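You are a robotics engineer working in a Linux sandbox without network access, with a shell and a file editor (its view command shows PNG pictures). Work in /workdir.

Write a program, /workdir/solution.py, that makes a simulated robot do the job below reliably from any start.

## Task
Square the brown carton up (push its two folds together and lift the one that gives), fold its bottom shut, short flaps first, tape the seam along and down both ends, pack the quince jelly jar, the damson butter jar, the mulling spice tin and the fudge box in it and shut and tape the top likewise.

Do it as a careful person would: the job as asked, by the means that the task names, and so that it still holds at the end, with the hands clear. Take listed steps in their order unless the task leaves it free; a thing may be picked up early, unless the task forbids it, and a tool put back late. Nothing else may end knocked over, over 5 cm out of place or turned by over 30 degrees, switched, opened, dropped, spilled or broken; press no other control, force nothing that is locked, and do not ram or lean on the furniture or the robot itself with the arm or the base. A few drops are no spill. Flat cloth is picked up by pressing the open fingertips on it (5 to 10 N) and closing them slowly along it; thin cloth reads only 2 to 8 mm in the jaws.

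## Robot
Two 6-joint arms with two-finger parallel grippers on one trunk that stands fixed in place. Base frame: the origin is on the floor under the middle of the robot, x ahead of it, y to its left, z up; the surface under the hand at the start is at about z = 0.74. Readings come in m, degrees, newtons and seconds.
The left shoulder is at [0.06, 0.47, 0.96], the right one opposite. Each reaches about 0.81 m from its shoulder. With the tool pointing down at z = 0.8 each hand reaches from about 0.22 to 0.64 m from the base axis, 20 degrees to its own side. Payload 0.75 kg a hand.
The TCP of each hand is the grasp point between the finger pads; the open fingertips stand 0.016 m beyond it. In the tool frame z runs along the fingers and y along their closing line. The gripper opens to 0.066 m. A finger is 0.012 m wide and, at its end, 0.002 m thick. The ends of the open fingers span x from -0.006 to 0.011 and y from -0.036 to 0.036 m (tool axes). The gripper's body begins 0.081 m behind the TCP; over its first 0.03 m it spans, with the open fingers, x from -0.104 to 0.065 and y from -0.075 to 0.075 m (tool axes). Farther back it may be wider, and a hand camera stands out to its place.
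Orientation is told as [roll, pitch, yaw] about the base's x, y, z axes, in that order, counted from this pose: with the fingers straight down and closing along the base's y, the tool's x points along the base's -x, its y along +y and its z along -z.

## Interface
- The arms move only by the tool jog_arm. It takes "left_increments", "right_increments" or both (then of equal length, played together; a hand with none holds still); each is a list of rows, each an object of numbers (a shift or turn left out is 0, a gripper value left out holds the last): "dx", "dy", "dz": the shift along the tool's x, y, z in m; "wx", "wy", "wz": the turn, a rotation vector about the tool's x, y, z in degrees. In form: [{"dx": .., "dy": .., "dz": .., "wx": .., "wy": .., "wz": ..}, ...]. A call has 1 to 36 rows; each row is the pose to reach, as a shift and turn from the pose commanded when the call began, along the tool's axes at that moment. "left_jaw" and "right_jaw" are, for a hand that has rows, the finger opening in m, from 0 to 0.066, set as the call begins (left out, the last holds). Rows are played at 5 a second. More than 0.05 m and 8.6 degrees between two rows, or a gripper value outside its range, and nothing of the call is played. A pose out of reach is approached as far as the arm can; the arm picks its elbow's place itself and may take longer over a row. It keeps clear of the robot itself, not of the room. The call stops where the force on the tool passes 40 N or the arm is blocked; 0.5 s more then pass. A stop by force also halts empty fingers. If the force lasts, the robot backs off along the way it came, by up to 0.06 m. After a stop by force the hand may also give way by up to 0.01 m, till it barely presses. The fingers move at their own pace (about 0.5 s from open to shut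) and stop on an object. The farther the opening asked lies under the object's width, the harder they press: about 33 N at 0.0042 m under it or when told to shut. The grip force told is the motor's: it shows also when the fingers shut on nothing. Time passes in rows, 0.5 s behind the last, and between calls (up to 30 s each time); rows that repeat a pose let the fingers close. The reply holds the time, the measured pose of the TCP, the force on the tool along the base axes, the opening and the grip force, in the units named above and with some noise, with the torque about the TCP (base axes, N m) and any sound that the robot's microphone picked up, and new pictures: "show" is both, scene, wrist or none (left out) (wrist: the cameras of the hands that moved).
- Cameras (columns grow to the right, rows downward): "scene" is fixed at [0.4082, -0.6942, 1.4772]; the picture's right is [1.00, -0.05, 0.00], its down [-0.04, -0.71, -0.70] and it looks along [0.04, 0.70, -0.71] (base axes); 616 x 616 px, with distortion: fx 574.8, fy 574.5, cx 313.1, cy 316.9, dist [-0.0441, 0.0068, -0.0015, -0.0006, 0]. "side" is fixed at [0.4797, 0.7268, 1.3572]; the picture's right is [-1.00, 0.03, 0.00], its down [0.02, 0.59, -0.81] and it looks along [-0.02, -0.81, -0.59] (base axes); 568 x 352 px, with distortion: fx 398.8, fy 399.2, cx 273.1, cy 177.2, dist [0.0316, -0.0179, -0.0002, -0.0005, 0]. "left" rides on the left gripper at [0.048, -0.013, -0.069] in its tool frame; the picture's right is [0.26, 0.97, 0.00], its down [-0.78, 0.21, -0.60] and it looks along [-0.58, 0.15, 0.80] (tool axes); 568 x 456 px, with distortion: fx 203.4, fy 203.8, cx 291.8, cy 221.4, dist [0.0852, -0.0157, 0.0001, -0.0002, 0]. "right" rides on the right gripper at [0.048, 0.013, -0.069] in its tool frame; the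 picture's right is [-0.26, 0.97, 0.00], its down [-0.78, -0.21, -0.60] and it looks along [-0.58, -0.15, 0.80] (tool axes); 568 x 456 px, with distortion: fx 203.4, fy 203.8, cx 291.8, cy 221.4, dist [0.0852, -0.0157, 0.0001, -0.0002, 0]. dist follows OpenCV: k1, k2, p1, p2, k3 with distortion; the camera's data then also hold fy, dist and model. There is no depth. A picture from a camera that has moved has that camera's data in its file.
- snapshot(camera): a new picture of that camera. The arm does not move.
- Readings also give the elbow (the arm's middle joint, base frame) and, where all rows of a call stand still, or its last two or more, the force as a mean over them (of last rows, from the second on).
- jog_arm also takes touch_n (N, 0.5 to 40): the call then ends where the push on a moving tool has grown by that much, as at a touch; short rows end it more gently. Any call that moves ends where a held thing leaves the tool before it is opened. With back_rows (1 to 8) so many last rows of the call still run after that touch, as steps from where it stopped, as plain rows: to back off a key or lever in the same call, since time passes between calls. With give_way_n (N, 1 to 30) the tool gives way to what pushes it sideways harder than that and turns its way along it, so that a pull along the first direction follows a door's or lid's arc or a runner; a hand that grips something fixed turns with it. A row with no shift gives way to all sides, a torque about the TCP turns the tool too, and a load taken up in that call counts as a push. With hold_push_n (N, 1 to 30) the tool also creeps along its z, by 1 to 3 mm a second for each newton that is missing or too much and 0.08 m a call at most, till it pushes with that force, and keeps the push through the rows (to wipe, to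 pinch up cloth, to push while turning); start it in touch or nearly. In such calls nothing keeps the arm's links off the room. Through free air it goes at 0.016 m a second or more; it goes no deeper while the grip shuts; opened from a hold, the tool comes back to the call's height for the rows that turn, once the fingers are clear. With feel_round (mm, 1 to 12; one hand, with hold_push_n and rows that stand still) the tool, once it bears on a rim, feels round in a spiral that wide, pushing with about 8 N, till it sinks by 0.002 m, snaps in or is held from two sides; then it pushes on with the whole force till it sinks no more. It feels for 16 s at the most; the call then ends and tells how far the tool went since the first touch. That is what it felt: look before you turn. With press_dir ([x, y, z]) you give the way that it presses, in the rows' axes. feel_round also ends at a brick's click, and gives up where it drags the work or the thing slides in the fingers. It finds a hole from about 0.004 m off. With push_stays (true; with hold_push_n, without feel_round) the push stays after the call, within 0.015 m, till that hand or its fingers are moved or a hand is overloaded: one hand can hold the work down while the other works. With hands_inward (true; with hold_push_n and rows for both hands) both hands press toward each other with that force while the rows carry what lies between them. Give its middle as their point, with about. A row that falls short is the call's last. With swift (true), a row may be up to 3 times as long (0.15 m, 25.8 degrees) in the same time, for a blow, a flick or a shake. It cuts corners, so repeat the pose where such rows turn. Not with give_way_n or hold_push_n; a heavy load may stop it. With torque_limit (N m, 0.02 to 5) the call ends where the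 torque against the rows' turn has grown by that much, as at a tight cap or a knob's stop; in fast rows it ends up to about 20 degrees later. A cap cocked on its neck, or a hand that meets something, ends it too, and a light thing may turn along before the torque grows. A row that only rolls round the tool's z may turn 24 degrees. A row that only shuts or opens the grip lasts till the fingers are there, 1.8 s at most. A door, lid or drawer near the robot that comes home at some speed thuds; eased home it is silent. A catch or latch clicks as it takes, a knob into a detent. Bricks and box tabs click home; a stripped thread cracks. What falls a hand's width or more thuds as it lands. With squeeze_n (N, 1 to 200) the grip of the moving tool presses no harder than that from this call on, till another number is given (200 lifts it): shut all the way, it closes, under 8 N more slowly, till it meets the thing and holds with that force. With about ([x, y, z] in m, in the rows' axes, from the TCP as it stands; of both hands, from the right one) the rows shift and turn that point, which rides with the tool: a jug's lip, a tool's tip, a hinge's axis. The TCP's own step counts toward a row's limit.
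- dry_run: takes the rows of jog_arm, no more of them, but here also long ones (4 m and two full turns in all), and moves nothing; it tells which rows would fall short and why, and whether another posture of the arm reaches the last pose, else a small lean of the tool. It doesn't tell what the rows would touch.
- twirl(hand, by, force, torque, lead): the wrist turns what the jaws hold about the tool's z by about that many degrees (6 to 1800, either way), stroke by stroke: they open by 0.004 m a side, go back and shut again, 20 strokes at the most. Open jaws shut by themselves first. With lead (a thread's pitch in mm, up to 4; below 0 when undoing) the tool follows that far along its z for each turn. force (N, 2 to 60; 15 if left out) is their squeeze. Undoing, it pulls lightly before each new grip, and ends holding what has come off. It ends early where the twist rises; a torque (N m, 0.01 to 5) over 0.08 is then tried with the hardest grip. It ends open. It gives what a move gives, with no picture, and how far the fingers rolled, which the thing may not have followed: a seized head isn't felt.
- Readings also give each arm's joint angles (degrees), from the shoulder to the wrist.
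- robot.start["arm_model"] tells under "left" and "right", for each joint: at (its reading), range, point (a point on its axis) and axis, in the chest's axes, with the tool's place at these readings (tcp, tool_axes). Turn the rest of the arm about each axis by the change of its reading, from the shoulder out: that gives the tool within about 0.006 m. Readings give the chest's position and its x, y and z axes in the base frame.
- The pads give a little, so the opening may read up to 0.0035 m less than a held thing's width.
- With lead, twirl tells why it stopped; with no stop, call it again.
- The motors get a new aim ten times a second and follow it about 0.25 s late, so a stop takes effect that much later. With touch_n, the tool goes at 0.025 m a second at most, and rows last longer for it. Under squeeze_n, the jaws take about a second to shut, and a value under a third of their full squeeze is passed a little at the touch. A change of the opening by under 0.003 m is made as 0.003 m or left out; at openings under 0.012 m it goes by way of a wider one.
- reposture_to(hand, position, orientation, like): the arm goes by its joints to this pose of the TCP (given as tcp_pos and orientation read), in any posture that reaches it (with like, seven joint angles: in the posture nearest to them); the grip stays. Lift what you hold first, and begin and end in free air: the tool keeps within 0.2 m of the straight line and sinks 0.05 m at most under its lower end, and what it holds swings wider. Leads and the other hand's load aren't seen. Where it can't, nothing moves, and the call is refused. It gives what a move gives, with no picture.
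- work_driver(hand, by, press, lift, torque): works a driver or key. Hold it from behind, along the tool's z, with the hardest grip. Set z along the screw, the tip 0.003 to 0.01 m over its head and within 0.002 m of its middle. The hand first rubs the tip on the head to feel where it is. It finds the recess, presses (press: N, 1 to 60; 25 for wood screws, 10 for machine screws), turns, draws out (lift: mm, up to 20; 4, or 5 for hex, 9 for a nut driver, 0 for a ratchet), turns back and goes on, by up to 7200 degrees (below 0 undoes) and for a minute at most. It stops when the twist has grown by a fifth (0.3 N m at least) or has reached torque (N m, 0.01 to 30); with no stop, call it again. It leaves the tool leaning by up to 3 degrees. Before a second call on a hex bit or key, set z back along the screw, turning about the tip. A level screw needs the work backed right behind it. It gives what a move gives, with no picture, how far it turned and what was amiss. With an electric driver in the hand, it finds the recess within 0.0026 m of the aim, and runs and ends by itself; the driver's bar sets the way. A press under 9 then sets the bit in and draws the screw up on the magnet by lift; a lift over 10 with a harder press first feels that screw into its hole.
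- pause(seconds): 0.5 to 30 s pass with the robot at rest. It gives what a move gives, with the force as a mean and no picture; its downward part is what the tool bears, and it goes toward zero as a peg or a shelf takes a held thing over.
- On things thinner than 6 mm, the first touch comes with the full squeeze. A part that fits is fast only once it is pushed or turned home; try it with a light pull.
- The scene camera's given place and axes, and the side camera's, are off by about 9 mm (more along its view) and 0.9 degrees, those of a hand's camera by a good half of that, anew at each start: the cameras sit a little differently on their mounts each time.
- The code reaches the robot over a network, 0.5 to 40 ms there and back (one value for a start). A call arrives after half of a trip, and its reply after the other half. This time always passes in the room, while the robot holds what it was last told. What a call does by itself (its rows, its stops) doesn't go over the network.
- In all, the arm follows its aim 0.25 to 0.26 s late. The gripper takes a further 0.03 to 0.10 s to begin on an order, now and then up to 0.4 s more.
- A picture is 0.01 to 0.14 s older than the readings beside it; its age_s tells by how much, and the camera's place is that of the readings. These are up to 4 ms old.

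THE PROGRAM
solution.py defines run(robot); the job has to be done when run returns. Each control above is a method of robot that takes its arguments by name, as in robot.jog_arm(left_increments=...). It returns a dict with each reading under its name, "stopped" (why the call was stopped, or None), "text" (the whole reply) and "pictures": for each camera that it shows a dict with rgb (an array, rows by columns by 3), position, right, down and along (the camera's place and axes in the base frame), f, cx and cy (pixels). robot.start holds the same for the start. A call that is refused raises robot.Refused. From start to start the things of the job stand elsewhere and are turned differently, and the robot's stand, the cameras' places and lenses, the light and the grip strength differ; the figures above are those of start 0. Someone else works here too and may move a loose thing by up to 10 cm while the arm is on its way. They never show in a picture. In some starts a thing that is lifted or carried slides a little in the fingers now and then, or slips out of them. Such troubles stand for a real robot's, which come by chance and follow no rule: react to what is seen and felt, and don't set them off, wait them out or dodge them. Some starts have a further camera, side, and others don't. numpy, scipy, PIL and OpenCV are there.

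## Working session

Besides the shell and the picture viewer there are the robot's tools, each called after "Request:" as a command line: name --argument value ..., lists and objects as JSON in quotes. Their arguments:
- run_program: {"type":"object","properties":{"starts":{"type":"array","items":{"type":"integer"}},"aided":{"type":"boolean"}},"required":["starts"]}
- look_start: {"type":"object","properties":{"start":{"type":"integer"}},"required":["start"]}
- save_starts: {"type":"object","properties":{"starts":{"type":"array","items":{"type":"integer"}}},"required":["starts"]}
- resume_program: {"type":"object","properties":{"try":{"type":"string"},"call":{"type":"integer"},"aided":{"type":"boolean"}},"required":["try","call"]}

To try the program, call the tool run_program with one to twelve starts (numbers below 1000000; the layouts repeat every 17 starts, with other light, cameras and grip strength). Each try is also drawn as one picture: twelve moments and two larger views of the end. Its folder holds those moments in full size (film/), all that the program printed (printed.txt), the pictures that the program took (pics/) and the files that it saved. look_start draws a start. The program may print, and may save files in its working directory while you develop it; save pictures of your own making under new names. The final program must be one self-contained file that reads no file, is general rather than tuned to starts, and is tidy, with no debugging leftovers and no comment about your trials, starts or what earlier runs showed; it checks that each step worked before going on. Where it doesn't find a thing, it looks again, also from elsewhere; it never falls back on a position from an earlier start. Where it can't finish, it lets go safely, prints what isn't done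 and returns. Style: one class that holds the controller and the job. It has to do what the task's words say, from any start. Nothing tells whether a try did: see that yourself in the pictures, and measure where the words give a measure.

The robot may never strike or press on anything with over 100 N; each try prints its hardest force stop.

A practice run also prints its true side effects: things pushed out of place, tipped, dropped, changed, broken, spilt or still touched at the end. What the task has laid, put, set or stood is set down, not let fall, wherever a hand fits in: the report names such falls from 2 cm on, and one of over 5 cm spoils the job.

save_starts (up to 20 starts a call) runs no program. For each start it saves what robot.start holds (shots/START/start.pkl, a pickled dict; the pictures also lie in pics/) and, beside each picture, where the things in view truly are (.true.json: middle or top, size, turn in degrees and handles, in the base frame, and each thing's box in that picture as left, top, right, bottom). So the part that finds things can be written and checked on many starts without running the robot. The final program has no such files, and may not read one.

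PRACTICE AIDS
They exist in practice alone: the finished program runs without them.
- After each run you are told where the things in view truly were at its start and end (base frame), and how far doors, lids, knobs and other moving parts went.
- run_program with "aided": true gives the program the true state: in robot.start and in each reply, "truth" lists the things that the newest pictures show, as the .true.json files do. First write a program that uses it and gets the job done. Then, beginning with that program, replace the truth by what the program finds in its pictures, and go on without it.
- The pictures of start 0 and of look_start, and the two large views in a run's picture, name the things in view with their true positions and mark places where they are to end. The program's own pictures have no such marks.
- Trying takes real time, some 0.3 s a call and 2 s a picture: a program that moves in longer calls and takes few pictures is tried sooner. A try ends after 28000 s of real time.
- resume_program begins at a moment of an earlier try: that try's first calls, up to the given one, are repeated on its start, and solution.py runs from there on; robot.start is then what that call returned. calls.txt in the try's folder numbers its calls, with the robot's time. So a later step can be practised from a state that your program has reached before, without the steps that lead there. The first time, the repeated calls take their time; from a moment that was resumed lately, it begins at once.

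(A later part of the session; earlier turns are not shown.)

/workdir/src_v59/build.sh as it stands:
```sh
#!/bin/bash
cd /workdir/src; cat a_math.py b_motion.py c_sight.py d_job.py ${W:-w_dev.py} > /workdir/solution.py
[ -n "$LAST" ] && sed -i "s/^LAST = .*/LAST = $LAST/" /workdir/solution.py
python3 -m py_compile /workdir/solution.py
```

```bash
cd /workdir/dev; cat lg.sh; wc -l ../src/*.py; cat ../src/build.sh
```

```text
#!/bin/bash
# lg.sh run-glob step [pattern]: the log from that step on
for d in /workdir/runs/$1; do echo "# $(basename $d)"; awk -v a=${2%-*} -v b=${2#*-} '/^=== [0-9]/{on=($2>=a && $2<=b)} on' $d/out.txt | grep -E "${3:-.}" | grep -v -E '^ +(\^|~|self\.|File|try|steps|paths|return|raise)' | sed -E 's/ S\(/(/; s/fold_//; s/_flaps//; s/ t=[0-9.]+//; s/\[ +/[/g; s/  +/ /g; s/-0 /0 /g' | cut -c1-${W:-190}; done
   240 ../src/a_eyes.py
   165 ../src/a_math.py
   188 ../src/b_motion.py
   307 ../src/c_sight.py
   784 ../src/d_job.py
     4 ../src/ed.py
   125 ../src/fake2.py
    14 ../src/t1.py
    11 ../src/t2.py
   209 ../src/w_dev.py
    26 ../src/x_flip.py
    36 ../src/x_pop.py
    19 ../src/x_sh.py
    58 ../src/x_tape.py
    16 ../src/z_final.py
  2202 total
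#!/bin/bash
cd /workdir/src; cat a_math.py a_eyes.py b_motion.py c_sight.py d_job.py ${W:-w_dev.py} > /workdir/solution.py
[ -n "$LAST" ] && sed -i "s/^LAST = .*/LAST = $LAST/" /workdir/solution.py
python3 -m py_compile /workdir/solution.py
```

```bash
cd /workdir/src; cat d_job.py | sed -n 1,400p
```

```text
    # ---------------------------------------------------------------- places on the carton

    def flat(self, along, across, height):
        """A point by the lying carton: along its tube and to the left of the panel that lies on the table."""
        return vec(*self.centre, 0) + rot_z(self.turn) @ vec(along, across, height)

    @property
    def opening(self):
        """The angle by which the lying carton's side walls have risen."""
        return 90 + self.skew if self.skew > -80 else 2

    def at(self, a, b, h):
        return vec(*self.centre, self.rim) + rot_z(self.turn) @ vec(a, b, h)

    def on_flap(self, side, angle, radius, along=0.0):
        """A point on the outside of a flap that is folded in by the angle."""
        hinge, drop = (0.108, 0.004) if side in (FAR, NEAR) else (0.0735, 0.0)
        return self.at(*rot_z(90 * side) @ vec(hinge - radius * sin(angle) + 0.002 * cos(angle), along,
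                                               radius * cos(angle) + 0.002 * sin(angle) - drop))

    def lookout(self, hand):
        """A pose clear of the work from which the hand's camera sees the standing carton."""
        side = 1 if hand == 'left' else -1
        axes = aim(-55 * side, 42)
        return vec(*self.centre, self.rim) - 0.27 * axes[:, 2], axes

    # ---------------------------------------------------------------- the job

    def retry(self, action, recover, tries=3):
        """Runs an action; after trouble it recovers and begins again."""
        for _ in range(tries - 1):
            try:
                return action()
            except RuntimeError as trouble:
                print('Trying again, as', trouble)
                recover()
        return action()

    def back_off(self, hand):
        """Takes a hand straight up from the work; it opens first unless it holds something."""
        if not self.held[hand]:
            self.grip(hand, OPEN, squeeze_n=200)
        pose = self.pose(hand)
        self.move(**{hand: raised(pose, np.clip(0.96 - pose[0][2], 0.02, 0.14))})

    def survey(self):
        first = [self.view_of(name, self.robot.start['pictures'][name]) for name in self.cameras]
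        self.move(left=(vec(0.34, 0.14, 1.04), aim(0, 14)), right=(vec(0.34, -0.4, 1.04), aim(0, 14)), swing=True)
        for hand in HANDS:
            self.repose(hand, self.goal[hand])
        second = self.shoot(*CAMERAS)
        for hand in HANDS:
            self.calibrate_mount([view for view in first + second if view['name'] == hand])
        self.centre = vec(0.42, -0.14)
        if not (self.see_carton(0.015, 4, 0.5, first, search=True) and self.see_carton(0.004, 1, 0.5, second, still=True)):
            self.find_carton(shift=0.02, shear=0.5)
        self.move(left=(self.flat(-0.06, 0.32, 1.02), aim(0, 18)), right=(self.flat(-0.02, -0.38, 1.02), aim(0, 20)))
        self.look_twice(lambda: self.see_goods([view for view in first + second if view['name'] != 'right']), 'goods')
        self.look_twice(lambda: self.see_gun(self.flat(0.05, -0.39, 0)[:2], 0.2), 'tape gun')
        ahead = self.centre[0]
        self.bottom_place = vec(max(0.36, ahead - 0.085), -0.108), -22
        self.turning_x = max(0.335, ahead - 0.1)
        self.top_place = vec(max(0.385, ahead - 0.08), -0.13), -31

    def room_to_goods(self):
        return min((place - self.centre) @ rot_z(self.turn)[:2, 1] for place, _ in self.goods.values()) - 0.113

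    def centre_carton(self):
        """Drags the flat carton to where both hands have room beside it."""
        least = 0.15 + 0.263 - (self.centre - self.gun[0][:2]) @ rot_z(self.turn)[:2, 1]
        most = self.room_to_goods() - 0.2
        way = vec(np.clip(0.42 - self.centre[0], -0.05, 0.02),
                  np.clip(-0.14 - self.centre[1], least, most) if least < most else (least + most) / 2, 0)
        if np.linalg.norm(way) < 0.015:
            return
        point, axes = self.flat(0, -0.075, TABLE + 0.012), aim(self.turn + 90, 15)
        self.move(right=(point + vec(0, 0, 0.08), axes), right_jaw=OPEN, swing=True)
        self.move(right=(point + vec(0, 0, 0.014), axes))
        self.feel({'right': vec(0, 0, -0.004)}, 10)
        self.move(right=[raised(self.goal['right'], -0.003),
                         (self.goal['right'][0] + way * (1.1 + 0.008 / np.linalg.norm(way)) - vec(0, 0, 0.003), axes)], step=0.01)
        self.move(right=(self.goal['right'][0] + vec(0, -0.1, 0.2), axes))
        self.centre = self.centre + way[:2]
        self.find_carton(shear=0.5)

    def square_up(self):
        self.centre_carton()
        for attempt, heights in enumerate(((0.0015, 0.001), (0.0003, 0.002), (0.003, 0.0), (0.001, -0.001), (0.002, 0.003))):
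            if self.push_folds(*heights):
                self.raise_walls()
            self.move(left=raised(self.goal['left'], 0.1), right=raised(self.goal['right'], 0.1))
            self.move(left=(self.flat(-0.06, 0.15, 1.04), aim(self.turn - 60, 30)), swing=True,
                      right=(self.flat(-0.1, -0.22, 1.04), aim(self.turn + 50, 30)))
            self.find_carton(shift=0.015, shear=8)
            if self.opening > (55 if attempt < 2 else 40):
                return
        raise RuntimeError('the carton does not open')

    def push_folds(self, left_height, right_height):
        """Pokes both folds at the height of their creases and lifts the right one; tells whether it gave."""
        _, inward, up = rot_z(self.turn).T
        left_axes, right_axes = aim(self.turn - 85, 35, -90), aim(self.turn + 90, 29)

        def beside(height):
            return {'left': (self.flat(-0.025, 0.126, TABLE + height), left_axes),
                    'right': (self.flat(-0.025, -0.131 - 2 * HALF_WIDE * cos(self.opening), TABLE + height + 0.005), right_axes)}

        self.move(**beside(0.08), left_jaw=0.0, right_jaw=0.0, swing=True)
        self.find_carton(shift=0.004, turn=1.5, shear=0.5 if self.opening < 8 else 2)
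        self.move(**beside(0.016))
        if not self.feel({hand: -0.004 * up for hand in HANDS}, 14):
            raise RuntimeError('the table is not where it was seen')
        left, right = (self.pose(hand)[0] for hand in HANDS)
        right = right + right_height * up + max(0, 2 * HALF_WIDE * sin(self.opening) - 0.01) * up
        self.move(left=(left + left_height * up, left_axes), right=(right, right_axes))
        self.move(left=(left + left_height * up - 0.018 * inward, left_axes), right=(right + 0.012 * inward, right_axes), step=0.01)
        for _ in range(12):
            self.move(right=(self.goal['right'][0] + 0.006 * inward, right_axes))
            press = -self.lag('right') @ inward
            slid = (self.pose('right')[0] - right) @ inward > 0.03 + press
            if slid or press > (0.022 if self.opening < 8 else 0.005) or np.linalg.norm(self.reading['right_wrist_force']) > 30:
                break
        if slid:
            self.move(right=(self.goal['right'][0] - 0.03 * inward, right_axes))
            return False
        if self.opening >= 8:
            return True
        start, span = self.goal['right'][0], np.linalg.norm(self.pose('left')[0] - self.pose('right')[0])
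        arc = [(start + 0.35 * (sin(angle) * up + (1 - cos(angle)) * inward), right_axes) for angle in sweep(0, 12, 1)]
        self.move(right=arc)
        if np.linalg.norm(self.pose('left')[0] - self.pose('right')[0]) < span - 0.007:
            return True
        self.move(right=arc[::-2] + [(start - 0.04 * inward, right_axes)])
        self.move(left=(left + 0.005 * up, left_axes))
        return False

    def raise_walls(self):
        """Swings the right fold over the left hand's fingertips, bending the creases past square."""
        turn, along, (_, inward, up) = self.turn, rot_z(self.turn)[:2, 0], rot_z(self.turn).T
        stop, fold = self.goal['left'][0], self.pose('right')[0] - 0.006 * self.pose('right')[1][:, 0]
        start = np.degrees(np.arcsin((fold[2] - self.pose('left')[0][2]) / (2 * HALF_WIDE)))
        hinge = fold + 0.152 * (cos(start) * inward - sin(start) * up)
        away = np.clip(0.24 - self.room_to_goods(), 0, 0.07)

        def shift(angle):
            return -away * np.clip((angle - 70) / 12, 0, 1) * inward

        def right_pose(angle):
            """The fingers lean over the rising fold and cover it like a roof, so that it cannot ride up."""
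            axes = aim(turn + 90, np.interp(angle, (30, 50, 78, 105, 125), (29, 22, -14, -14, 8)))
            radius, depth = np.interp(angle, (30, 50, 72, 88), (0.144, 0.147, 0.147, 0.15)), np.interp(angle, (72, 88), (0, 0.01))
            corner = hinge + shift(angle) + radius * (sin(angle) * up - cos(angle) * inward)
            return corner + axes @ vec(0.006 + 0.3 * depth, 0, depth), axes

        def left_pose(angle):
            height = np.interp(angle, (30, 60, 75, 90, 105, 135), (0, 0.003, 0.02, 0.045, 0.05, 0.045))
            out = np.interp(angle, (30, 60), (0, 0.005)) - height * cos(angle) / sin(angle)
            return (stop + shift(angle) + height * up + out * inward,
                    aim(turn - 85, np.interp(angle, (75, 100), (35, 62)), np.interp(angle, (70, 86), (-90, 0))))

        for angles in (sweep(start, 70, 4)[1:], sweep(70, 86, 1.05)[1:], sweep(86, 116, 3.5)[1:]):
            self.move(right=[right_pose(angle) for angle in angles], left=[left_pose(angle) for angle in angles])
        for angle in (121, 125, 129, 133, 137):
            self.move(right=right_pose(angle), left=left_pose(angle))
            if self.lag('right') @ (up - inward) > 0.009:
                break
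        angles = sweep(angle - 10, 60)
        back = [(right_pose(angle)[0] + shift(90) - shift(angle), right_pose(125)[1]) for angle in angles]
        self.move(right=back + [(back[-1][0] - 0.04 * inward, back[-1][1])], left=[left_pose(max(angle, 110)) for angle in angles])
        self.centre, self.skew = (hinge + shift(90) + HALF_LONG * inward)[:2] + (self.centre - hinge[:2]) @ along * along, -25

    def on_roof(self, along, tilt, height):
        """The right hand's pose with the fingers round the lying tube's upper wall."""
        return (self.flat(along, -2 * HALF_WIDE * cos(self.opening) + 0.01,
                          TABLE + 0.005 + 2 * HALF_WIDE * sin(self.opening) + height), aim(self.turn, tilt, -90))

    def lift_tube(self):
        self.move(right=self.on_roof(-0.15, 50, 0.1), right_jaw=OPEN, swing=True)
        self.find_carton(shift=0.004, turn=1.5, shear=2)
        self.move(right=[self.on_roof(-0.145, 56, 0.012), self.on_roof(-0.1, 60, 0.012)], step=0.02)
        self.centre[0] = max(self.centre[0], 0.375)
        self.move(right=[self.on_roof(-0.06, 70, 0.012), self.on_roof(-0.033, 85, 0.008)], step=0.016)
        self.take('right', 'carton', 0.001, 0.008)
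        self.move(right=raised(self.goal['right'], 0.98 - self.goal['right'][0][2]))

    def leave_tube(self):
        """Draws the open fingers out of the lying tube and looks for it again."""
        self.release('right', OPEN)
        height = max(0.012, self.pose('right')[0][2] - self.on_roof(0, 0, 0)[0][2])
        self.move(right=[self.on_roof(-0.1, 60, height), self.on_roof(-0.145, 56, height), self.on_roof(-0.15, 50, 0.12)])
        self.find_carton(shift=0.02, turn=8, shear=8)

    def stand_up(self):
        """Pinches the upper wall, stands the tube bottom up and shears it square."""
        self.retry(self.lift_tube, self.leave_tube)
        pitched = self.turn + 90
        self.centre, self.turn = self.bottom_place
        self.rim = RIM_UPSIDE_DOWN

        def hanging(azimuth, height):
            return self.at(0, 0, height) + rot_z(azimuth) @ vec(0, -HALF_WIDE, 0), aim(azimuth, 0)

        self.move(right=[(vec(0.45, -0.17, 0.99), aim(pitched, 0)), hanging(pitched + 25, 0.05), hanging(180 + self.turn, 0.028)],
                  left=[(self.at(-0.2, 0.14, 0.15), aim(self.turn - 15, 35)), (self.at(-0.22, -0.01, 0.13), aim(self.turn, 50))],
                  swing=True)
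        self.move(right=hanging(180 + self.turn, -0.003), step=0.006, squeeze_n=6)
        self.feel({'right': vec(0, 0, -0.005)}, 10)
        self.move(right=raised(self.pose('right'), -0.004), squeeze_n=200)
        self.skew = -self.skew
        self.centre = self.at(-HALF_WIDE * sin(self.skew), HALF_WIDE * (1 - cos(self.skew)), 0)[:2]
        self.find_carton(shear=7)
        self.shear_square()
        self.release('right', 0.05)
        axes = aim(180 + self.turn, 0)
        self.move(right=[(self.at(0, 0.07, 0.04), lean(self.turn + 90, 8, axes)),
                         (self.at(0, 0.06, 0.1), lean(self.turn + 90, 18, axes)),
                         (self.at(0.02, 0, 0.14), lean(self.turn + 90, 15, aim(self.turn + 130, 0)))])

    def shear_square(self):
        """Pushes the near flap's end while the right hand holds the left wall, a little past square."""
        for depth in (-0.092, -0.078):
            axes = aim(self.turn, 50)
            self.centre = self.at(HALF_WIDE * sin(self.skew), HALF_WIDE * (cos(self.skew) - 1), 0)[:2]
            self.move(left=[(self.at(-0.2, -0.035, 0.07), axes), (self.at(-0.19, -0.035, 0.015), axes),
                            (self.at(-0.15, -0.035, 0.015), axes)], left_jaw=0.0)
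            self.move(left=(self.at(depth, -0.035, 0.015), axes), step=0.012)
            self.move(left=(self.at(-0.135, -0.035, 0.015), axes), step=0.006)
            self.move(left=[(self.at(-0.16, -0.035, 0.015), axes), (self.at(-0.19, -0.02, 0.08), axes)], left_jaw=0.04)
            self.skew = 5
            self.expect(NEAR, 0, 5)
            self.find_carton(shift=0.008, shear=6)
            if self.skew < 9:
                return

    def shut_flaps(self):
        self.retry(self.trap_short_flaps, self.free_short_flaps)
        self.fold_right_flap()
        self.hold_seam()

    def trap_short_flaps(self):
        """Folds the short flaps and then the left one far enough to keep them down."""
        self.find_carton(shift=0.008, shear=5)
        self.fold_short_flaps()
        for first, last in ((self.meet_left_flap(), 40), (46, 72)):
            self.move(left=[self.on_left_flap(angle) for angle in sweep(first, last, 6)])
            if np.linalg.norm(self.lag('left')) > (0.018 if last == 40 else 0.03):
                raise RuntimeError('a short flap is in the way')
        for side, angle, doubt in ((FAR, 80, 10), (NEAR, 80, 10), (LEFT, 64, 8)):
            self.expect(side, angle, doubt)

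    def free_short_flaps(self):
        """Turns the left flap back out of the short flaps' way, and takes both hands off."""
        if self.held['left']:
            self.move(left=[self.pinch(angle) for angle in sweep(20, -25, 8)])
            self.release('left', 0.04)
            self.move(left=[self.pinch(-15, 0.06), self.pinch(-10, 0.085, 0.03)])
        self.move(**self.both(lambda hand: raised(self.pose(hand), 0.11 if hand == 'right' else 0.05)))
        for side, angle in ((FAR, 45), (NEAR, 45), (LEFT, -5)):
            self.expect(side, angle, 20)

    def fold_short_flaps(self):
        """Folds the far flap, which braces the tube, then the near one, and leaves the right hand's open fingers on both."""
        upright, left_axes = aim(self.turn, 0, -90), aim(self.turn, 50)

        def far(angle):
            """The sloping back of a finger bears on the flap's edge, which hardly pushes the carton."""
            axes = aim(self.turn, np.interp(angle, (65, 104), (40, 0)), -90)
            depth = np.interp(angle, (0, 55, 65), (0.035, 0.022, 0))
            edge = self.on_flap(FAR, angle, np.interp(angle, (55, 65), (FLAP, 0.052)))
            return edge + axes @ vec(0, -0.036 - 0.466 * depth, depth), axes

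        def near(angle):
            return self.on_flap(NEAR, angle, np.interp(angle, (60, 100), (0.054, 0.045))), left_axes

        start = min(self.flaps[FAR], 40) - 12
        self.move(right=raised(far(start), 0.04), right_jaw=OPEN, left=(self.at(-0.19, 0.03, 0.06), left_axes), left_jaw=0.04,
                  swing=True)
        self.find_carton(shift=0.004, turn=2)
        self.move(right=[far(angle) for angle in sweep(start, 104, 7)] + [(self.at(0.0785, 0, -0.021), upright)],
                  left=(self.at(-0.135, 0, -0.01), left_axes), step=0.02)
        self.move(left=[near(angle) for angle in sweep(min(self.flaps[NEAR], 40) - 20, 103)], step=0.02)
        self.move(right=[(self.at(*place), upright) for place in ((0.086, 0, 0), (0.086, 0, 0.07))])
        self.expect(FAR, 50, 12)
        self.expect(NEAR, 100, 6)
        self.see_carton(shear=4)
        upright = aim(self.turn, 0, -90)
        self.move(right=(self.at(0.04, -0.012, 0.062), upright))
        self.move(right=[(self.at(*place), upright) for place in ((0.019, -0.015, 0.034), (0.005, -0.02, 0.005), (0.002, -0.028, -0.025))],
                  step=0.012)
        self.move(left=(self.at(-0.17, 0, 0.06), left_axes))
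        self.expect(FAR, 100, 8)

    def pinch(self, angle, back=0.0, height=0.0):
        """The left hand's pose on the near end of the left flap."""
        return (self.on_flap(LEFT, angle, 0.054, 0.08 + back) + vec(0, 0, height),
                from_rotvec(rot_z(self.turn)[:, 0] * angle) @ aim(self.turn, 80))

    def push(self, hand, angle):
        """A hand's pose on the outside of the long flap on its side; it comes from below one that hangs out."""
        side = 1 if hand == 'left' else -1
        axes = aim(-80, 70) if hand == 'left' else aim(max(self.turn + 90, 68), 55)
        if angle < -30:
            return self.at(-0.04, side * np.interp(angle, (-60, -30), (0.17, 0.105)), np.interp(angle, (-60, -30), (0, 0.03))), axes
        return self.on_flap(LEFT if side > 0 else RIGHT, angle, np.interp(angle, (-30, 30, 90), (0.05, 0.056, 0.046)), 0.05 if side > 0 else -0.04), axes

    def on_left_flap(self, angle):
        return self.pinch(angle, 0, -0.005) if self.held['left'] else self.push('left', angle)

    def meet_left_flap(self):
        """The empty carton's flap is pinched, as a push would shove the carton away; gives the angle to go on from."""
        if self.rim == RIM_UPRIGHT:
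            start = max(self.flaps[LEFT] - 30, -60)
            self.move(left=[(self.at(-0.12, 0.16, 0.11), aim(-60, 45)), raised(self.push('left', start), 0.08)], left_jaw=0.02, swing=True)
            self.see_carton(0.005, 2)
            return start
        self.move(left=self.pinch(self.flaps[LEFT], 0.085, 0.01), left_jaw=0.05, swing=True)
        self.see_carton(0.008, 4)
        self.move(left=[self.pinch(self.flaps[LEFT], 0.06), self.pinch(self.flaps[LEFT])])
        self.take('left', 'left flap', 0.001, 0.008)
        return self.flaps[LEFT]

    def fold_right_flap(self):
        """Pushes it over while the left hand holds the left one, and then holds it near the far end."""
        start = max(self.flaps[RIGHT] - 30, -60)
        point, axes = self.push('right', start)
        self.move(right=(self.at(0.0, -0.035, 0.11), lean(self.turn + 90, 15, aim(self.turn, 0, -90))))
        self.move(right=[(self.at(-0.02, -0.15, 0.11), aim(max(self.turn + 90, 72), 35)),
                         (point + rot_z(self.turn) @ vec(0, -0.02, 0), axes)])
        self.see_carton(0.008, 4)
        self.move(right=[self.push('right', angle) for angle in sweep(start, 95)])
        self.move(right=[(self.at(0.045, -0.032, -0.004), axes), (self.at(0.045, -0.032, -0.012), axes)], right_jaw=0.03)

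    def hold_seam(self):
        """Presses both long flaps down with the left hand's open fingers, one on each."""
        axes = aim(self.turn, 50)

        def push(angle):
            finger = self.on_flap(LEFT, angle, np.interp(angle, (50, 90), (0.055, 0.04)), 0.02)
            return finger - rot_z(self.turn) @ vec(0, 0.034, 0), axes

        if self.held['left']:
            self.held['left'] = None
            self.move(left=self.pinch(55), left_jaw=0.014, hold=1)
            self.move(left=[self.pinch(45, 0.07), self.pinch(30, 0.09, 0.05)])
        else:
            self.move(left=[self.push('left', 40), raised(self.push('left', 0), 0.06)])
        self.move(left=(self.at(-0.13, 0.03, 0.11), axes), left_jaw=OPEN, swing=True)
        for side, angle, doubt in ((FAR, 92, 3), (NEAR, 92, 3), (LEFT, 30, 15), (RIGHT, 90, 3)):
            self.expect(side, angle, doubt)
        self.see_carton(0.008, 4)
        start = self.flaps[LEFT] - 15
        self.move(left=[raised(push(start), 0.04)] + [push(angle) for angle in sweep(start, 90)]
                  + [(self.at(-0.02, 0, -0.035), axes)], step=0.02)
        self.move(right=(self.at(0.05, -0.07, 0.07), self.goal['right'][1]))
        self.move(right=self.lookout('right'), swing=True)
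        self.check_shut()

    def check_shut(self):
        """Looks for a long flap that stands open, and then measures the shut carton."""
        views = self.shoot(*CAMERAS)
        self.flaps[:], self.flap_doubt[:] = 91, (1, 25, 1, 25)
        self.see_carton(0.008, 4, 2, views, search=True)
        if min(self.flaps[LEFT], self.flaps[RIGHT]) < 60:
            raise RuntimeError('a long flap stands open')
        self.flaps[:], self.flap_doubt[:] = 91, 1

    # ---------------------------------------------------------------- taping

    def gun_grip(self, droop, height=0.0):
        """The right hand's pose on the gun at its resting place, the handle lifted so that the head droops."""
        middle, yaw = self.gun
        head = vec(0.15, 0, -0.025)
        point = middle + rot_z(yaw) @ (head + rot_y(droop) @ (GUN_GRIP - head))
        return point + vec(0, 0, height - TCP_TO_TIP), aim(yaw, 0, 180)

    def gun_pose(self, a, h, tilt, b=0.0):
        """The right hand's pose for the roller's middle at a, b, h, the handle tilted toward the near end."""
        gun = rot_z(self.turn) @ rot_y(-tilt) @ np.array([[0, 1, 0], [0, 0, -1], [-1, 0, 0]])
        middle, seated = gun_in_hand(self.gun_seat)
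        axes = gun @ seated.T
        return self.at(a, b, h) - gun @ GUN_ROLLER - axes @ middle, axes

    def roller(self):
        """The roller's a, b and h."""
        (point, axes), (middle, seated) = self.pose('right'), gun_in_hand(self.gun_seat)
        return (point + axes @ (middle + seated @ GUN_ROLLER) - self.at(0, 0, 0)) @ rot_z(self.turn)

    def find_gun(self):
        self.look_twice(lambda: self.see_gun(self.gun[0][:2], 0.13), 'tape gun')

    def over_gun(self):
        point, axes = self.gun_grip(0, 0.16)
        return point + rot_z(self.gun[1]) @ vec(0.025, 0, 0), lean(self.gun[1], 8, axes)

    def suit_gun_to_wrist(self):
        """The wrist has a dead sector; there the jaws turn the gun by a few degrees as they shut."""
        middle, yaw = self.gun
        grip = middle + rot_z(yaw) @ GUN_GRIP
        toward = np.degrees(np.arctan2(grip[1] - SHOULDER['right'][1], grip[0] - SHOULDER['right'][0]))
```

```bash
cd /workdir/src; cat d_job.py | sed -n 400,790p
```

```text
        toward = np.degrees(np.arctan2(grip[1] - SHOULDER['right'][1], grip[0] - SHOULDER['right'][0]))
        if abs(yaw - toward) < 10:
            yaw = toward + (10 if yaw - toward > -3 else -10)
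        self.gun = grip - rot_z(yaw) @ GUN_GRIP, yaw

    def take_gun(self):
        self.suit_gun_to_wrist()
        self.move(right=self.over_gun(), right_jaw=OPEN, swing=True)
        self.find_gun()
        self.suit_gun_to_wrist()
        self.move(right=self.gun_grip(0, 0.07), swing=True)
        self.move(right=[self.gun_grip(0, 0.04), self.gun_grip(0)], step=0.018)
        self.take('right', 'tape gun', 0.015, 0.035, hold=4, squeeze_n=10)
        self.move(right=[self.gun_grip(droop) for droop in sweep(4, GUN_DROOP, 4)])
        self.grip('right', 0.0, squeeze_n=200)
        self.gun_lifted = True
        self.move(right=self.gun_grip(GUN_DROOP, 0.07))
        self.see_gun_in_hand()

    def fetch_gun(self):
        self.retry(self.take_gun, self.drop_gun_grip)

    def drop_gun_grip(self):
        """After trouble the gun is laid down, to be taken afresh."""
        if self.gun_lifted:
            self.lay_gun_down()
        self.release('right', OPEN, squeeze_n=200)
        self.back_off('right')

    def lay_gun_down(self):
        if self.gun_lifted:
            self.move(right=self.gun_grip(GUN_DROOP, 0.09), swing=True)
            self.gun_lifted = False
            self.move(right=[self.gun_grip(GUN_DROOP, 0.02)] + [self.gun_grip(droop) for droop in sweep(GUN_DROOP, 0, 5)],
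                      step=0.02)
        self.release('right', OPEN)

    def put_gun_back(self):
        self.retry(self.lay_gun_down, lambda: self.back_off('right'))
        self.move(right=[self.gun_grip(0, 0.07), self.over_gun()], swing=True)
        self.find_gun()

    def lay_tape(self):
        self.retry(self.stroke, self.break_off_stroke)
        self.lift_gun(left=[raised(self.goal['left'], 0.09), self.lookout('left')])
        if self.rips:
            raise RuntimeError('the tape has not parted')
        self.check_shut()

    def stroke(self):
        """Lays one strip: up the far wall, along the seam and down the near wall."""
        if not self.gun_lifted:
            self.fetch_gun()
        self.move(right=[self.gun_pose(0.13, 0.06, 14, -0.14), self.gun_pose(0.143, 0.045, 14)], swing=True)
        self.see_gun_in_hand()
        self.rips = 0
        self.tape_far_wall()
        self.tape_seam()
        self.tape_near_wall()

    def lift_gun(self, **other_hand):
        """Takes the gun off the carton and aside, which parts a tape that is not yet cut."""
        a, _, h = self.roller()
        a, tilt = (-0.16, 38) if a < -0.11 else (0.143 if a > 0.11 else a, 14)
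        self.move(right=self.gun_pose(a, h + 0.015, tilt), step=0.012)
        self.move(right=[self.gun_pose(a, 0.07, tilt), self.gun_pose(-0.02, 0.08, 15, -0.17)], **other_hand)

    def break_off_stroke(self):
        if self.gun_lifted:
            self.lift_gun()
        else:
            self.back_off('right')
        self.find_carton(shear=1.5)

    def tape_far_wall(self):
        """The handle stands upright at first, or the gun's side plate would meet the rim before the roller meets the wall."""
        self.move(right=[self.gun_pose(0.143, h, 14, 0.003) for h in (0.045, -0.055)], step=0.02)
        self.move(right=self.gun_pose(0.118, -0.055, 9, 0.003), step=0.01)
        for a in (0.1, 0.094, 0.088):
            self.move(right=self.gun_pose(a, -0.055, 3, 0.003), step=0.006, hold=1)
            if self.rips:
                break
        for h, tilt in ((-0.045, 4), (-0.035, 6), (-0.025, 8), (-0.015, 10), (-0.005, 12)):
            self.move(right=self.gun_pose(min(a, 0.094), h, tilt, 0.003), step=0.004)
        if self.rips < 2:
            raise RuntimeError('the tape did not take on the far wall')

    def tape_seam(self):
        """Rolls over the far edge, and along the seam till the roller drops off the near edge."""
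        before = self.rips
        self.move(right=[self.gun_pose(a, h, 10, 0.002) for a, h in ((0.1, 0.012), (0.095, 0.014), (0.085, 0), (0.05, -0.004))],
                  step=0.008)
        if self.rips <= before:
            raise RuntimeError('the tape did not take on the seam')
        self.see_gun_in_hand()
        b = 0.003 - np.clip(self.roller()[1], -0.01, 0.01)
        self.hold_beside_seam()
        self.move(right=[self.gun_pose(-0.02, -0.008, 10, b), self.gun_pose(-0.1, -0.008, 12, b + 0.003)], step=0.012)
        press = self.lag('right')[2]
        for a in np.arange(-0.112, -0.16, -0.008):
            self.move(right=self.gun_pose(a, -0.008, 14, b + 0.005))
            if self.lag('right')[2] < press - 0.005:
                break
        if self.rips < before + 3:
            raise RuntimeError('the tape ran off the seam')

    def hold_beside_seam(self):
        """The left hand makes way for the gun and holds the carton down by its left edge."""
        axes = aim(self.turn - 70, 55)
        if np.linalg.norm(to_rotvec(axes.T @ self.goal['left'][1])) > 30:
            self.move(left=(self.at(-0.04, 0, 0.05), aim(self.turn, 50)))
            self.move(left=[(self.at(-0.08, 0.07, 0.06), aim(self.turn - 30, 30)), (self.at(0, 0.06, 0.04), axes)], swing=True)
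            self.move(left=[(self.at(0, 0.052, 0.004), axes), (self.at(-0.003, 0.063, -0.028), axes)], left_jaw=0.04, step=0.018)

    def on_near_wall(self, a, h, tilt=64):
        return self.gun_pose(a, h, tilt, 0.005)

    def tape_near_wall(self):
        """Each rip tells of 2 cm laid. The gun turns in the jaws as it tilts and presses, so it is seen anew for each press."""
        self.move(right=[self.on_near_wall(-0.135, -0.004, 30), self.on_near_wall(-0.14, 0.002, 60)], step=0.012)
        before, laid = self.rips, 0
        for attempt in range(3):
            self.see_gun_in_hand()
            first = 0.004 * attempt - 0.003 - 0.02 * laid
            a = self.press_near_wall(first)
            for h in sweep(first, -0.05, 0.009):
                self.move(right=self.on_near_wall(a, h), step=0.0035)
                laid = max(laid, self.rips - before)
                if laid in (0, 3) or self.rips < before:
                    break
            if laid > 2 or self.rips < before:
                break
            self.move(right=self.on_near_wall(-0.135, h), step=0.012)
        if laid < 2:
            raise RuntimeError('the tape did not take on the near wall')
        self.cut_tape(a, h)

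    def press_near_wall(self, h):
        """Presses the roller in till the tape takes, but not so hard that the carton slides; gives the a to roll down at."""
        before = self.rips
        self.move(right=self.on_near_wall(-0.135, h), step=0.012)
        for a in (-0.115, -0.109, -0.104, -0.099, -0.094):
            self.move(right=self.on_near_wall(a, h), step=0.005, hold=1)
            if self.rips != before or self.lag('right') @ rot_z(self.turn)[:, 0] < -0.012:
                break
        return a + 0.002

    def cut_tape(self, a, h):
        """Rocks the gun back till its blade bites."""
        for tilt in (50, 42):
            if self.rips:
                self.move(right=self.on_near_wall(a, h, tilt), hold=1)

    # ---------------------------------------------------------------- turning over and packing

    def clamp(self, hand, gap, h, pitch, spin, roll=0.0):
        """The pose of a hand at a long wall, `gap` off it, rolled about the line between the hands."""
        side = 1 if hand == 'left' else -1
        axes = from_rotvec(rot_z(self.turn)[:, 1] * roll) @ aim(self.turn - 90 * side, 90 - pitch, spin)
        return self.at(0, side * (0.0785 + gap), h), axes

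    def both(self, poses_of):
        return {hand: poses_of(hand) for hand in HANDS}

    def squeeze(self, lag):
        """Steps the hands toward each other till they are held off by the lag; gives their goals' gap to the walls."""
        across = rot_z(self.turn)[:, 1]
        for _ in range(10):
            self.move(left=(self.goal['left'][0] - 0.004 * across, self.goal['left'][1]),
                      right=(self.goal['right'][0] + 0.004 * across, self.goal['right'][1]))
            held_off = (self.lag('left') - self.lag('right')) @ across
            if held_off > lag or (held_off > lag / 2 and -across @ self.reading['right_wrist_force'] > 11):
                return (self.goal['left'][0] - self.goal['right'][0]) @ across / 2 - 0.0785
        raise RuntimeError('the carton is not between the hands')

    def carry(self, place, turn, poses_of, parts):
        """Moves the carton between the hands to a place; poses_of(hand, part of the way) tells how they hold it."""
        centre, start, poses = self.centre, self.turn, {hand: [] for hand in HANDS}
        for part in np.linspace(0, 1, parts + 1)[1:]:
            self.centre, self.turn = centre + (place - centre) * part, start + (turn - start) * part
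            for hand in HANDS:
                poses[hand].append(poses_of(hand, part))
        self.move(**poses)

    def turn_over(self):
        self.move(right=self.lookout('right'), swing=True)
        self.find_carton(shear=1.5)
        self.slide_to_lane()
        self.roll_over()
        self.move(left=(self.at(0, 0.25, 0.16), aim(-90, 35)), swing=True)

    def slide_to_lane(self):
        """Slides the carton to where level hands keep clear of the goods and the gun, and turns it straight."""
        self.move(**self.both(lambda hand: self.clamp(hand, 0.05, 0.04, 45, 180)), left_jaw=OPEN, right_jaw=OPEN, swing=True)
        self.find_carton(shift=0.004, turn=2, shear=1)
        self.move(**self.both(lambda hand: [self.clamp(hand, gap, -0.045, 40, 180) for gap in (0.03, 0.008)]))
        gap = self.squeeze(0.006)
        least, most = self.gun[0][1] + 0.33, self.nearest_goods() - 0.34
        lane = np.clip(self.centre[1], least, most) if least < most else (least + most) / 2
        self.carry(self.centre, 0, lambda hand, part: self.clamp(hand, gap, -0.045, 40, 180), 5)
        lane = max(lane, 0.22 - np.sqrt(0.585 ** 2 - (self.centre[0] - SHOULDER['left'][0]) ** 2))
        self.carry(vec(self.centre[0], lane), 0, lambda hand, part: self.clamp(hand, gap, -0.045, 40 - 15 * part ** 2, 180), 8)
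        self.move(**self.both(lambda hand: self.clamp(hand, 0.014, -0.045, 25, 180)))

    def roll_over(self):
        """Only the pads grip card, so the hands lie almost level while they clamp the carton and roll it."""
        def pose(hand, h, pitch, roll=0.0):
            return self.clamp(hand, gap, h, pitch, 180, 6 - roll)

        self.see_carton(shear=1)
        gap, h = 0.007, -0.055
        self.move(**self.both(lambda hand: pose(hand, h, 10)), left_jaw=0.04, right_jaw=0.04)
        gap = self.squeeze(0.016)
        top, low = 0.94 - self.rim, TABLE + 0.003 - h - self.rim
        self.carry(vec(self.turning_x, self.centre[1]), 0,
                   lambda hand, part: pose(hand, h + (top - h) * part ** 0.6, 10 - 5 * part), 8)
        self.carry(self.centre, 0, lambda hand, part: pose(hand, top, 5 - 10 * part, 180 * part), 32)
        self.carry(self.centre, 0, lambda hand, part: pose(hand, top + (low - top) * part, -5 - 9 * part, 180), 12)
        self.rim, gap = RIM_UPRIGHT, 0.004
        self.move(**self.both(lambda hand: pose(hand, -0.035, -25, 180)), step=0.008)
        self.move(**self.both(lambda hand: [self.clamp(hand, 0.035, -0.02, 40, 0), self.clamp(hand, 0.08, 0.1, 50, 0)]),
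                  left_jaw=OPEN, right_jaw=OPEN)
        self.flaps[:], self.flap_doubt[:], self.skew = 0, 3, -self.skew
        self.find_carton()

    def spread_flaps(self):
        """Bends both long flaps outward at once, to make room for the hand."""
        def inside(hand, angle, height=0.0):
            side = 1 if hand == 'left' else -1
            axes = lean(self.turn - 90 * side, np.interp(angle, (0, 60), (24, 4)), aim(self.turn, 0))
            return self.on_flap(LEFT if side > 0 else RIGHT, -angle, 0.052) + vec(0, 0, height) + 0.033 * side * axes[:, 1], axes

        self.shift_sideways(-0.142, 1)
        self.move(**self.both(lambda hand: inside(hand, -15, 0.06)), left_jaw=OPEN, right_jaw=OPEN, swing=True)
        self.find_carton(shift=0.004, turn=2, shear=1)
        self.move(**self.both(lambda hand: [inside(hand, -15, 0.06), inside(hand, -15)]
                              + [inside(hand, angle) for angle in sweep(0, 112, 8)]))
        self.move(**self.both(lambda hand: [inside(hand, 80), inside(hand, 50, 0.02), inside(hand, 40, 0.09)]))
        self.move(left=(self.at(0, 0.22, 0.2), aim(-90, 25)), right=self.clamp('right', 0.1, 0.12, 45, 0), swing=True)
        for side in (LEFT, RIGHT):
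            self.expect(side, -55, 12)
        self.find_carton(shear=1)
        self.flap_doubt[:] = 2

    def shift_sideways(self, least, most):
        """Pushes the upright carton left, or hooks it right, with the right hand's open fingers at its right wall."""
        if least <= self.centre[1] <= most:
            return
        pushing = self.centre[1] < least
        way_in = ((0.1, 0.02, 35), (0.075, -0.02, 30), (0.012, -0.045, 27)) if pushing else ((-0.03, 0.06, 70), (-0.03, -0.022, 75))
        self.move(right=[self.clamp('right', *pose, 0) for pose in way_in], right_jaw=OPEN)
        self.turn, self.centre = 0, vec(self.centre[0], least + 0.008 if pushing else most - 0.008)
        self.move(right=self.clamp('right', 0 if pushing else -0.004, *way_in[-1][1:], 0), step=0.014)
        self.move(right=[self.clamp('right', *pose, 0) for pose in way_in[::-1] + ((0.1, 0.12, 45),)])
        self.find_carton(shear=1)

    def nearest_goods(self):
        return min(place[1] for place, _ in self.goods.values())

    def grasp_pose(self, name, azimuth, tilt, height=0.0):
        return vec(*self.goods[name][0], BOARD + GOODS[name][1] - GRIP_DEPTH[name] + height), aim(azimuth, tilt)

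    def pick(self, name, tilt):
        azimuth = self.choose_azimuth(name, tilt)
        self.shift_sideways(-1, self.goods[name][0][1] - 0.21)
        self.move(left=self.grasp_pose(name, azimuth, tilt, 0.13), left_jaw=OPEN, swing=True)
        self.look_twice(lambda: self.see_good(name), name)
        self.move(left=self.grasp_pose(name, azimuth, tilt, 0.06))
        self.look_twice(lambda: self.see_good(name), name)
        self.move(left=[self.grasp_pose(name, azimuth, tilt, 0.04), self.grasp_pose(name, azimuth, tilt)], step=0.015)
        self.take('left', name, 0.036, 0.06, hold=4, squeeze_n=12 if name == 'fudge box' else 200)
        self.move(left=self.grasp_pose(name, azimuth, tilt, 0.2 - GOODS[name][1]))

    def choose_azimuth(self, name, tilt):
        place, yaw = self.goods[name]
        toward = np.degrees(np.arctan2(*(place - SHOULDER['left'][:2])[::-1]))
        others = [other[0] - place for key, other in self.goods.items() if key != name]
        if name == 'fudge box':
            options = [yaw - 90, yaw + 90]
        elif others:
            nearest = min(others, key=np.linalg.norm)
            options = np.degrees(np.arctan2(nearest[1], nearest[0])) + np.arange(45, 360, 90)
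        else:
            options = [toward]
        return min(options, key=lambda azimuth: abs((azimuth - toward + 180) % 360 - 180))

    def place(self, name, a, b, azimuth, tilt, tip):
        def pose(a, b, lift):
            axes = lean(self.turn, tip * np.clip((0.14 - lift) / 0.05, 0, 1), aim(self.turn + azimuth, tilt))
            height = FLOOR - self.rim + GOODS[name][1] - GRIP_DEPTH[name] + 0.026 * sin(tip) + lift
            return self.at(a, b, height), lean(self.turn - 90, np.interp(lift, (0.02, 0.1), (0, 10)), axes)

        lane = SHOULDER['left'][1] - np.sqrt(0.595 ** 2 - (self.centre[0] - 0.06) ** 2)
        self.shift_sideways(lane - 0.008, lane + 0.012)
        self.check_held(name)
        self.move(left=pose(0, 0.14, 0.165), swing=True)
        self.find_carton(shift=0.005, turn=2, shear=1)
        way = [pose(a * 0.3, 0.06, 0.145), pose(a * 0.6, b * 0.4 + 0.01, 0.105), pose(a, b, 0.05)]
        self.move(left=way, step=0.02)
        self.move(left=pose(a, b, 0.004), step=0.012)
        self.check_held(name)
        if self.lag('left')[2] > 0.017:
            raise RuntimeError(f'the {name} does not go down to the floor of the carton')
        self.release('left', 0.063)
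        self.move(left=way[::-1])
        self.look_twice(lambda: self.see_packed(name, a, b), name)
        del self.goods[name]
        self.move(left=pose(0, 0.14, 0.165))
        self.find_carton(shift=0.005, turn=2, shear=1)

    def check_held(self, name):
        if self.held['left'] != name or self.width('left') < 0.036:
            self.held['left'] = None
            raise RuntimeError(f'the {name} slipped out of the fingers')

    def pack(self, name, a, b, azimuth, tilt, tip=0.0):
        """Sets a thing down at a, b in the carton, the fingers tilted toward an azimuth and tipped toward the far wall."""
        def attempt():
            if name in self.goods:
                if not self.held['left']:
                    self.pick(name, tilt)
                self.place(name, a, b, azimuth, tilt, tip)

        self.retry(attempt, lambda: self.back_off('left'), 4)

    def after_tow(self, way):
        """The carton's centre and turn after its far right corner has been pulled along a straight way."""
        corner, turn = vec(0.106, -0.071, 0), self.turn
        for _ in range(10):
            turn += np.degrees(np.cross(rot_z(turn) @ corner, way / 10)[2] / 0.023)
        return (self.at(*corner) + way - rot_z(turn) @ corner)[:2], turn

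    def miss_of_top_place(self, place):
        (centre, turn), (best_centre, best_turn) = place, self.top_place
        return np.linalg.norm(np.r_[(centre - best_centre) / vec(0.01, 0.02), (turn - best_turn) / 3])

    def slide_to_top_place(self):
        """Tows the carton by the inside of its far right corner to where its top can be taped; it turns as it trails."""
        def corner(inset, h):
            return self.at(0.102 - inset, inset - 0.068, h), aim(self.turn + 20, 18, -20)

        self.move(right=corner(0.025, 0.09), right_jaw=0.0, left=(self.at(-0.03, 0.22, 0.18), aim(-70, 35)), swing=True)
        self.find_carton(shift=0.005, turn=2, shear=1)
        self.move(right=[corner(0.02, 0.04), corner(0.015, -0.025), corner(0, -0.025)])
        self.centre, self.turn = min((self.after_tow(vec(x, y, 0)) for x in np.arange(-0.04, 0.08, 0.005)
                                      for y in np.arange(-0.2, -0.05, 0.005)), key=self.miss_of_top_place)
        self.move(right=corner(-0.004, -0.025), step=0.012)
        self.move(right=[corner(0.015, -0.025), corner(0.025, 0.1)])
        self.find_carton(shift=0.015, turn=8, shear=1)

    def finish(self):
        self.move(right=self.lookout('right'), swing=True)
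        self.check_shut()

    def steps(self):
        taping = [('fetch the tape gun', self.fetch_gun), ('tape the seam', self.lay_tape), ('put the gun back', self.put_gun_back)]
        packing = [(f'pack the {name}', partial(self.pack, name, *place)) for name, place in PACKING.items()]
        return [('find the things', self.survey), ('square the carton up', self.square_up),
                ('stand it bottom up', self.stand_up), ('fold the bottom shut', self.shut_flaps), *taping,
                ('turn it over', self.turn_over), ('spread the top flaps', self.spread_flaps), *packing,
                ('slide the carton', self.slide_to_top_place),
                ('fold the top shut', self.shut_flaps), *taping, ('finish', self.finish)]

    def set_down(self, hand):
        """Puts down what a hand holds: the gun and the goods where they came from, the carton where it is."""
        name = self.held[hand]
        if name == 'tape gun':
            if self.gun_lifted and abs(self.roller()[1]) < 0.1:
                self.lift_gun()
            self.lay_gun_down()
        elif name in GOODS:
            self.back_off(hand)
            self.move(**{hand: raised(self.taken_at[hand], 0.16)}, swing=True)
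            self.move(**{hand: raised(self.taken_at[hand], 0.002)}, step=0.015)
        elif name == 'carton':
            self.feel({hand: vec(0, 0, -0.008)}, 20)
        self.held[hand] = None

    def let_go(self):
        for hand in HANDS[::-1]:
            try:
                self.set_down(hand)
                self.back_off(hand)
            except RuntimeError as trouble:
                print(f'The {hand} hand is not clear, as {trouble}.')
```

```bash
cd /workdir/runs; for d in 062_*; do echo "$d: $(grep -E '=== END|FAIL|Error|not done' $d/out.txt | tr '\n' ' ' | cut -c1-200)"; done
```

```text
062_start119: === END 620.7 
062_start120: === END 604.7 
062_start121: === END 658.0 
062_start122: === END 638.0 
062_start123: === END 625.6 
062_start125: === END 616.9 
062_start127: === END 676.9 
062_start129: === END 682.4 
062_start130: === END 602.4 
062_start131: === END 636.2 
062_start132: === END 732.4 
062_start133: === END 652.8 
```

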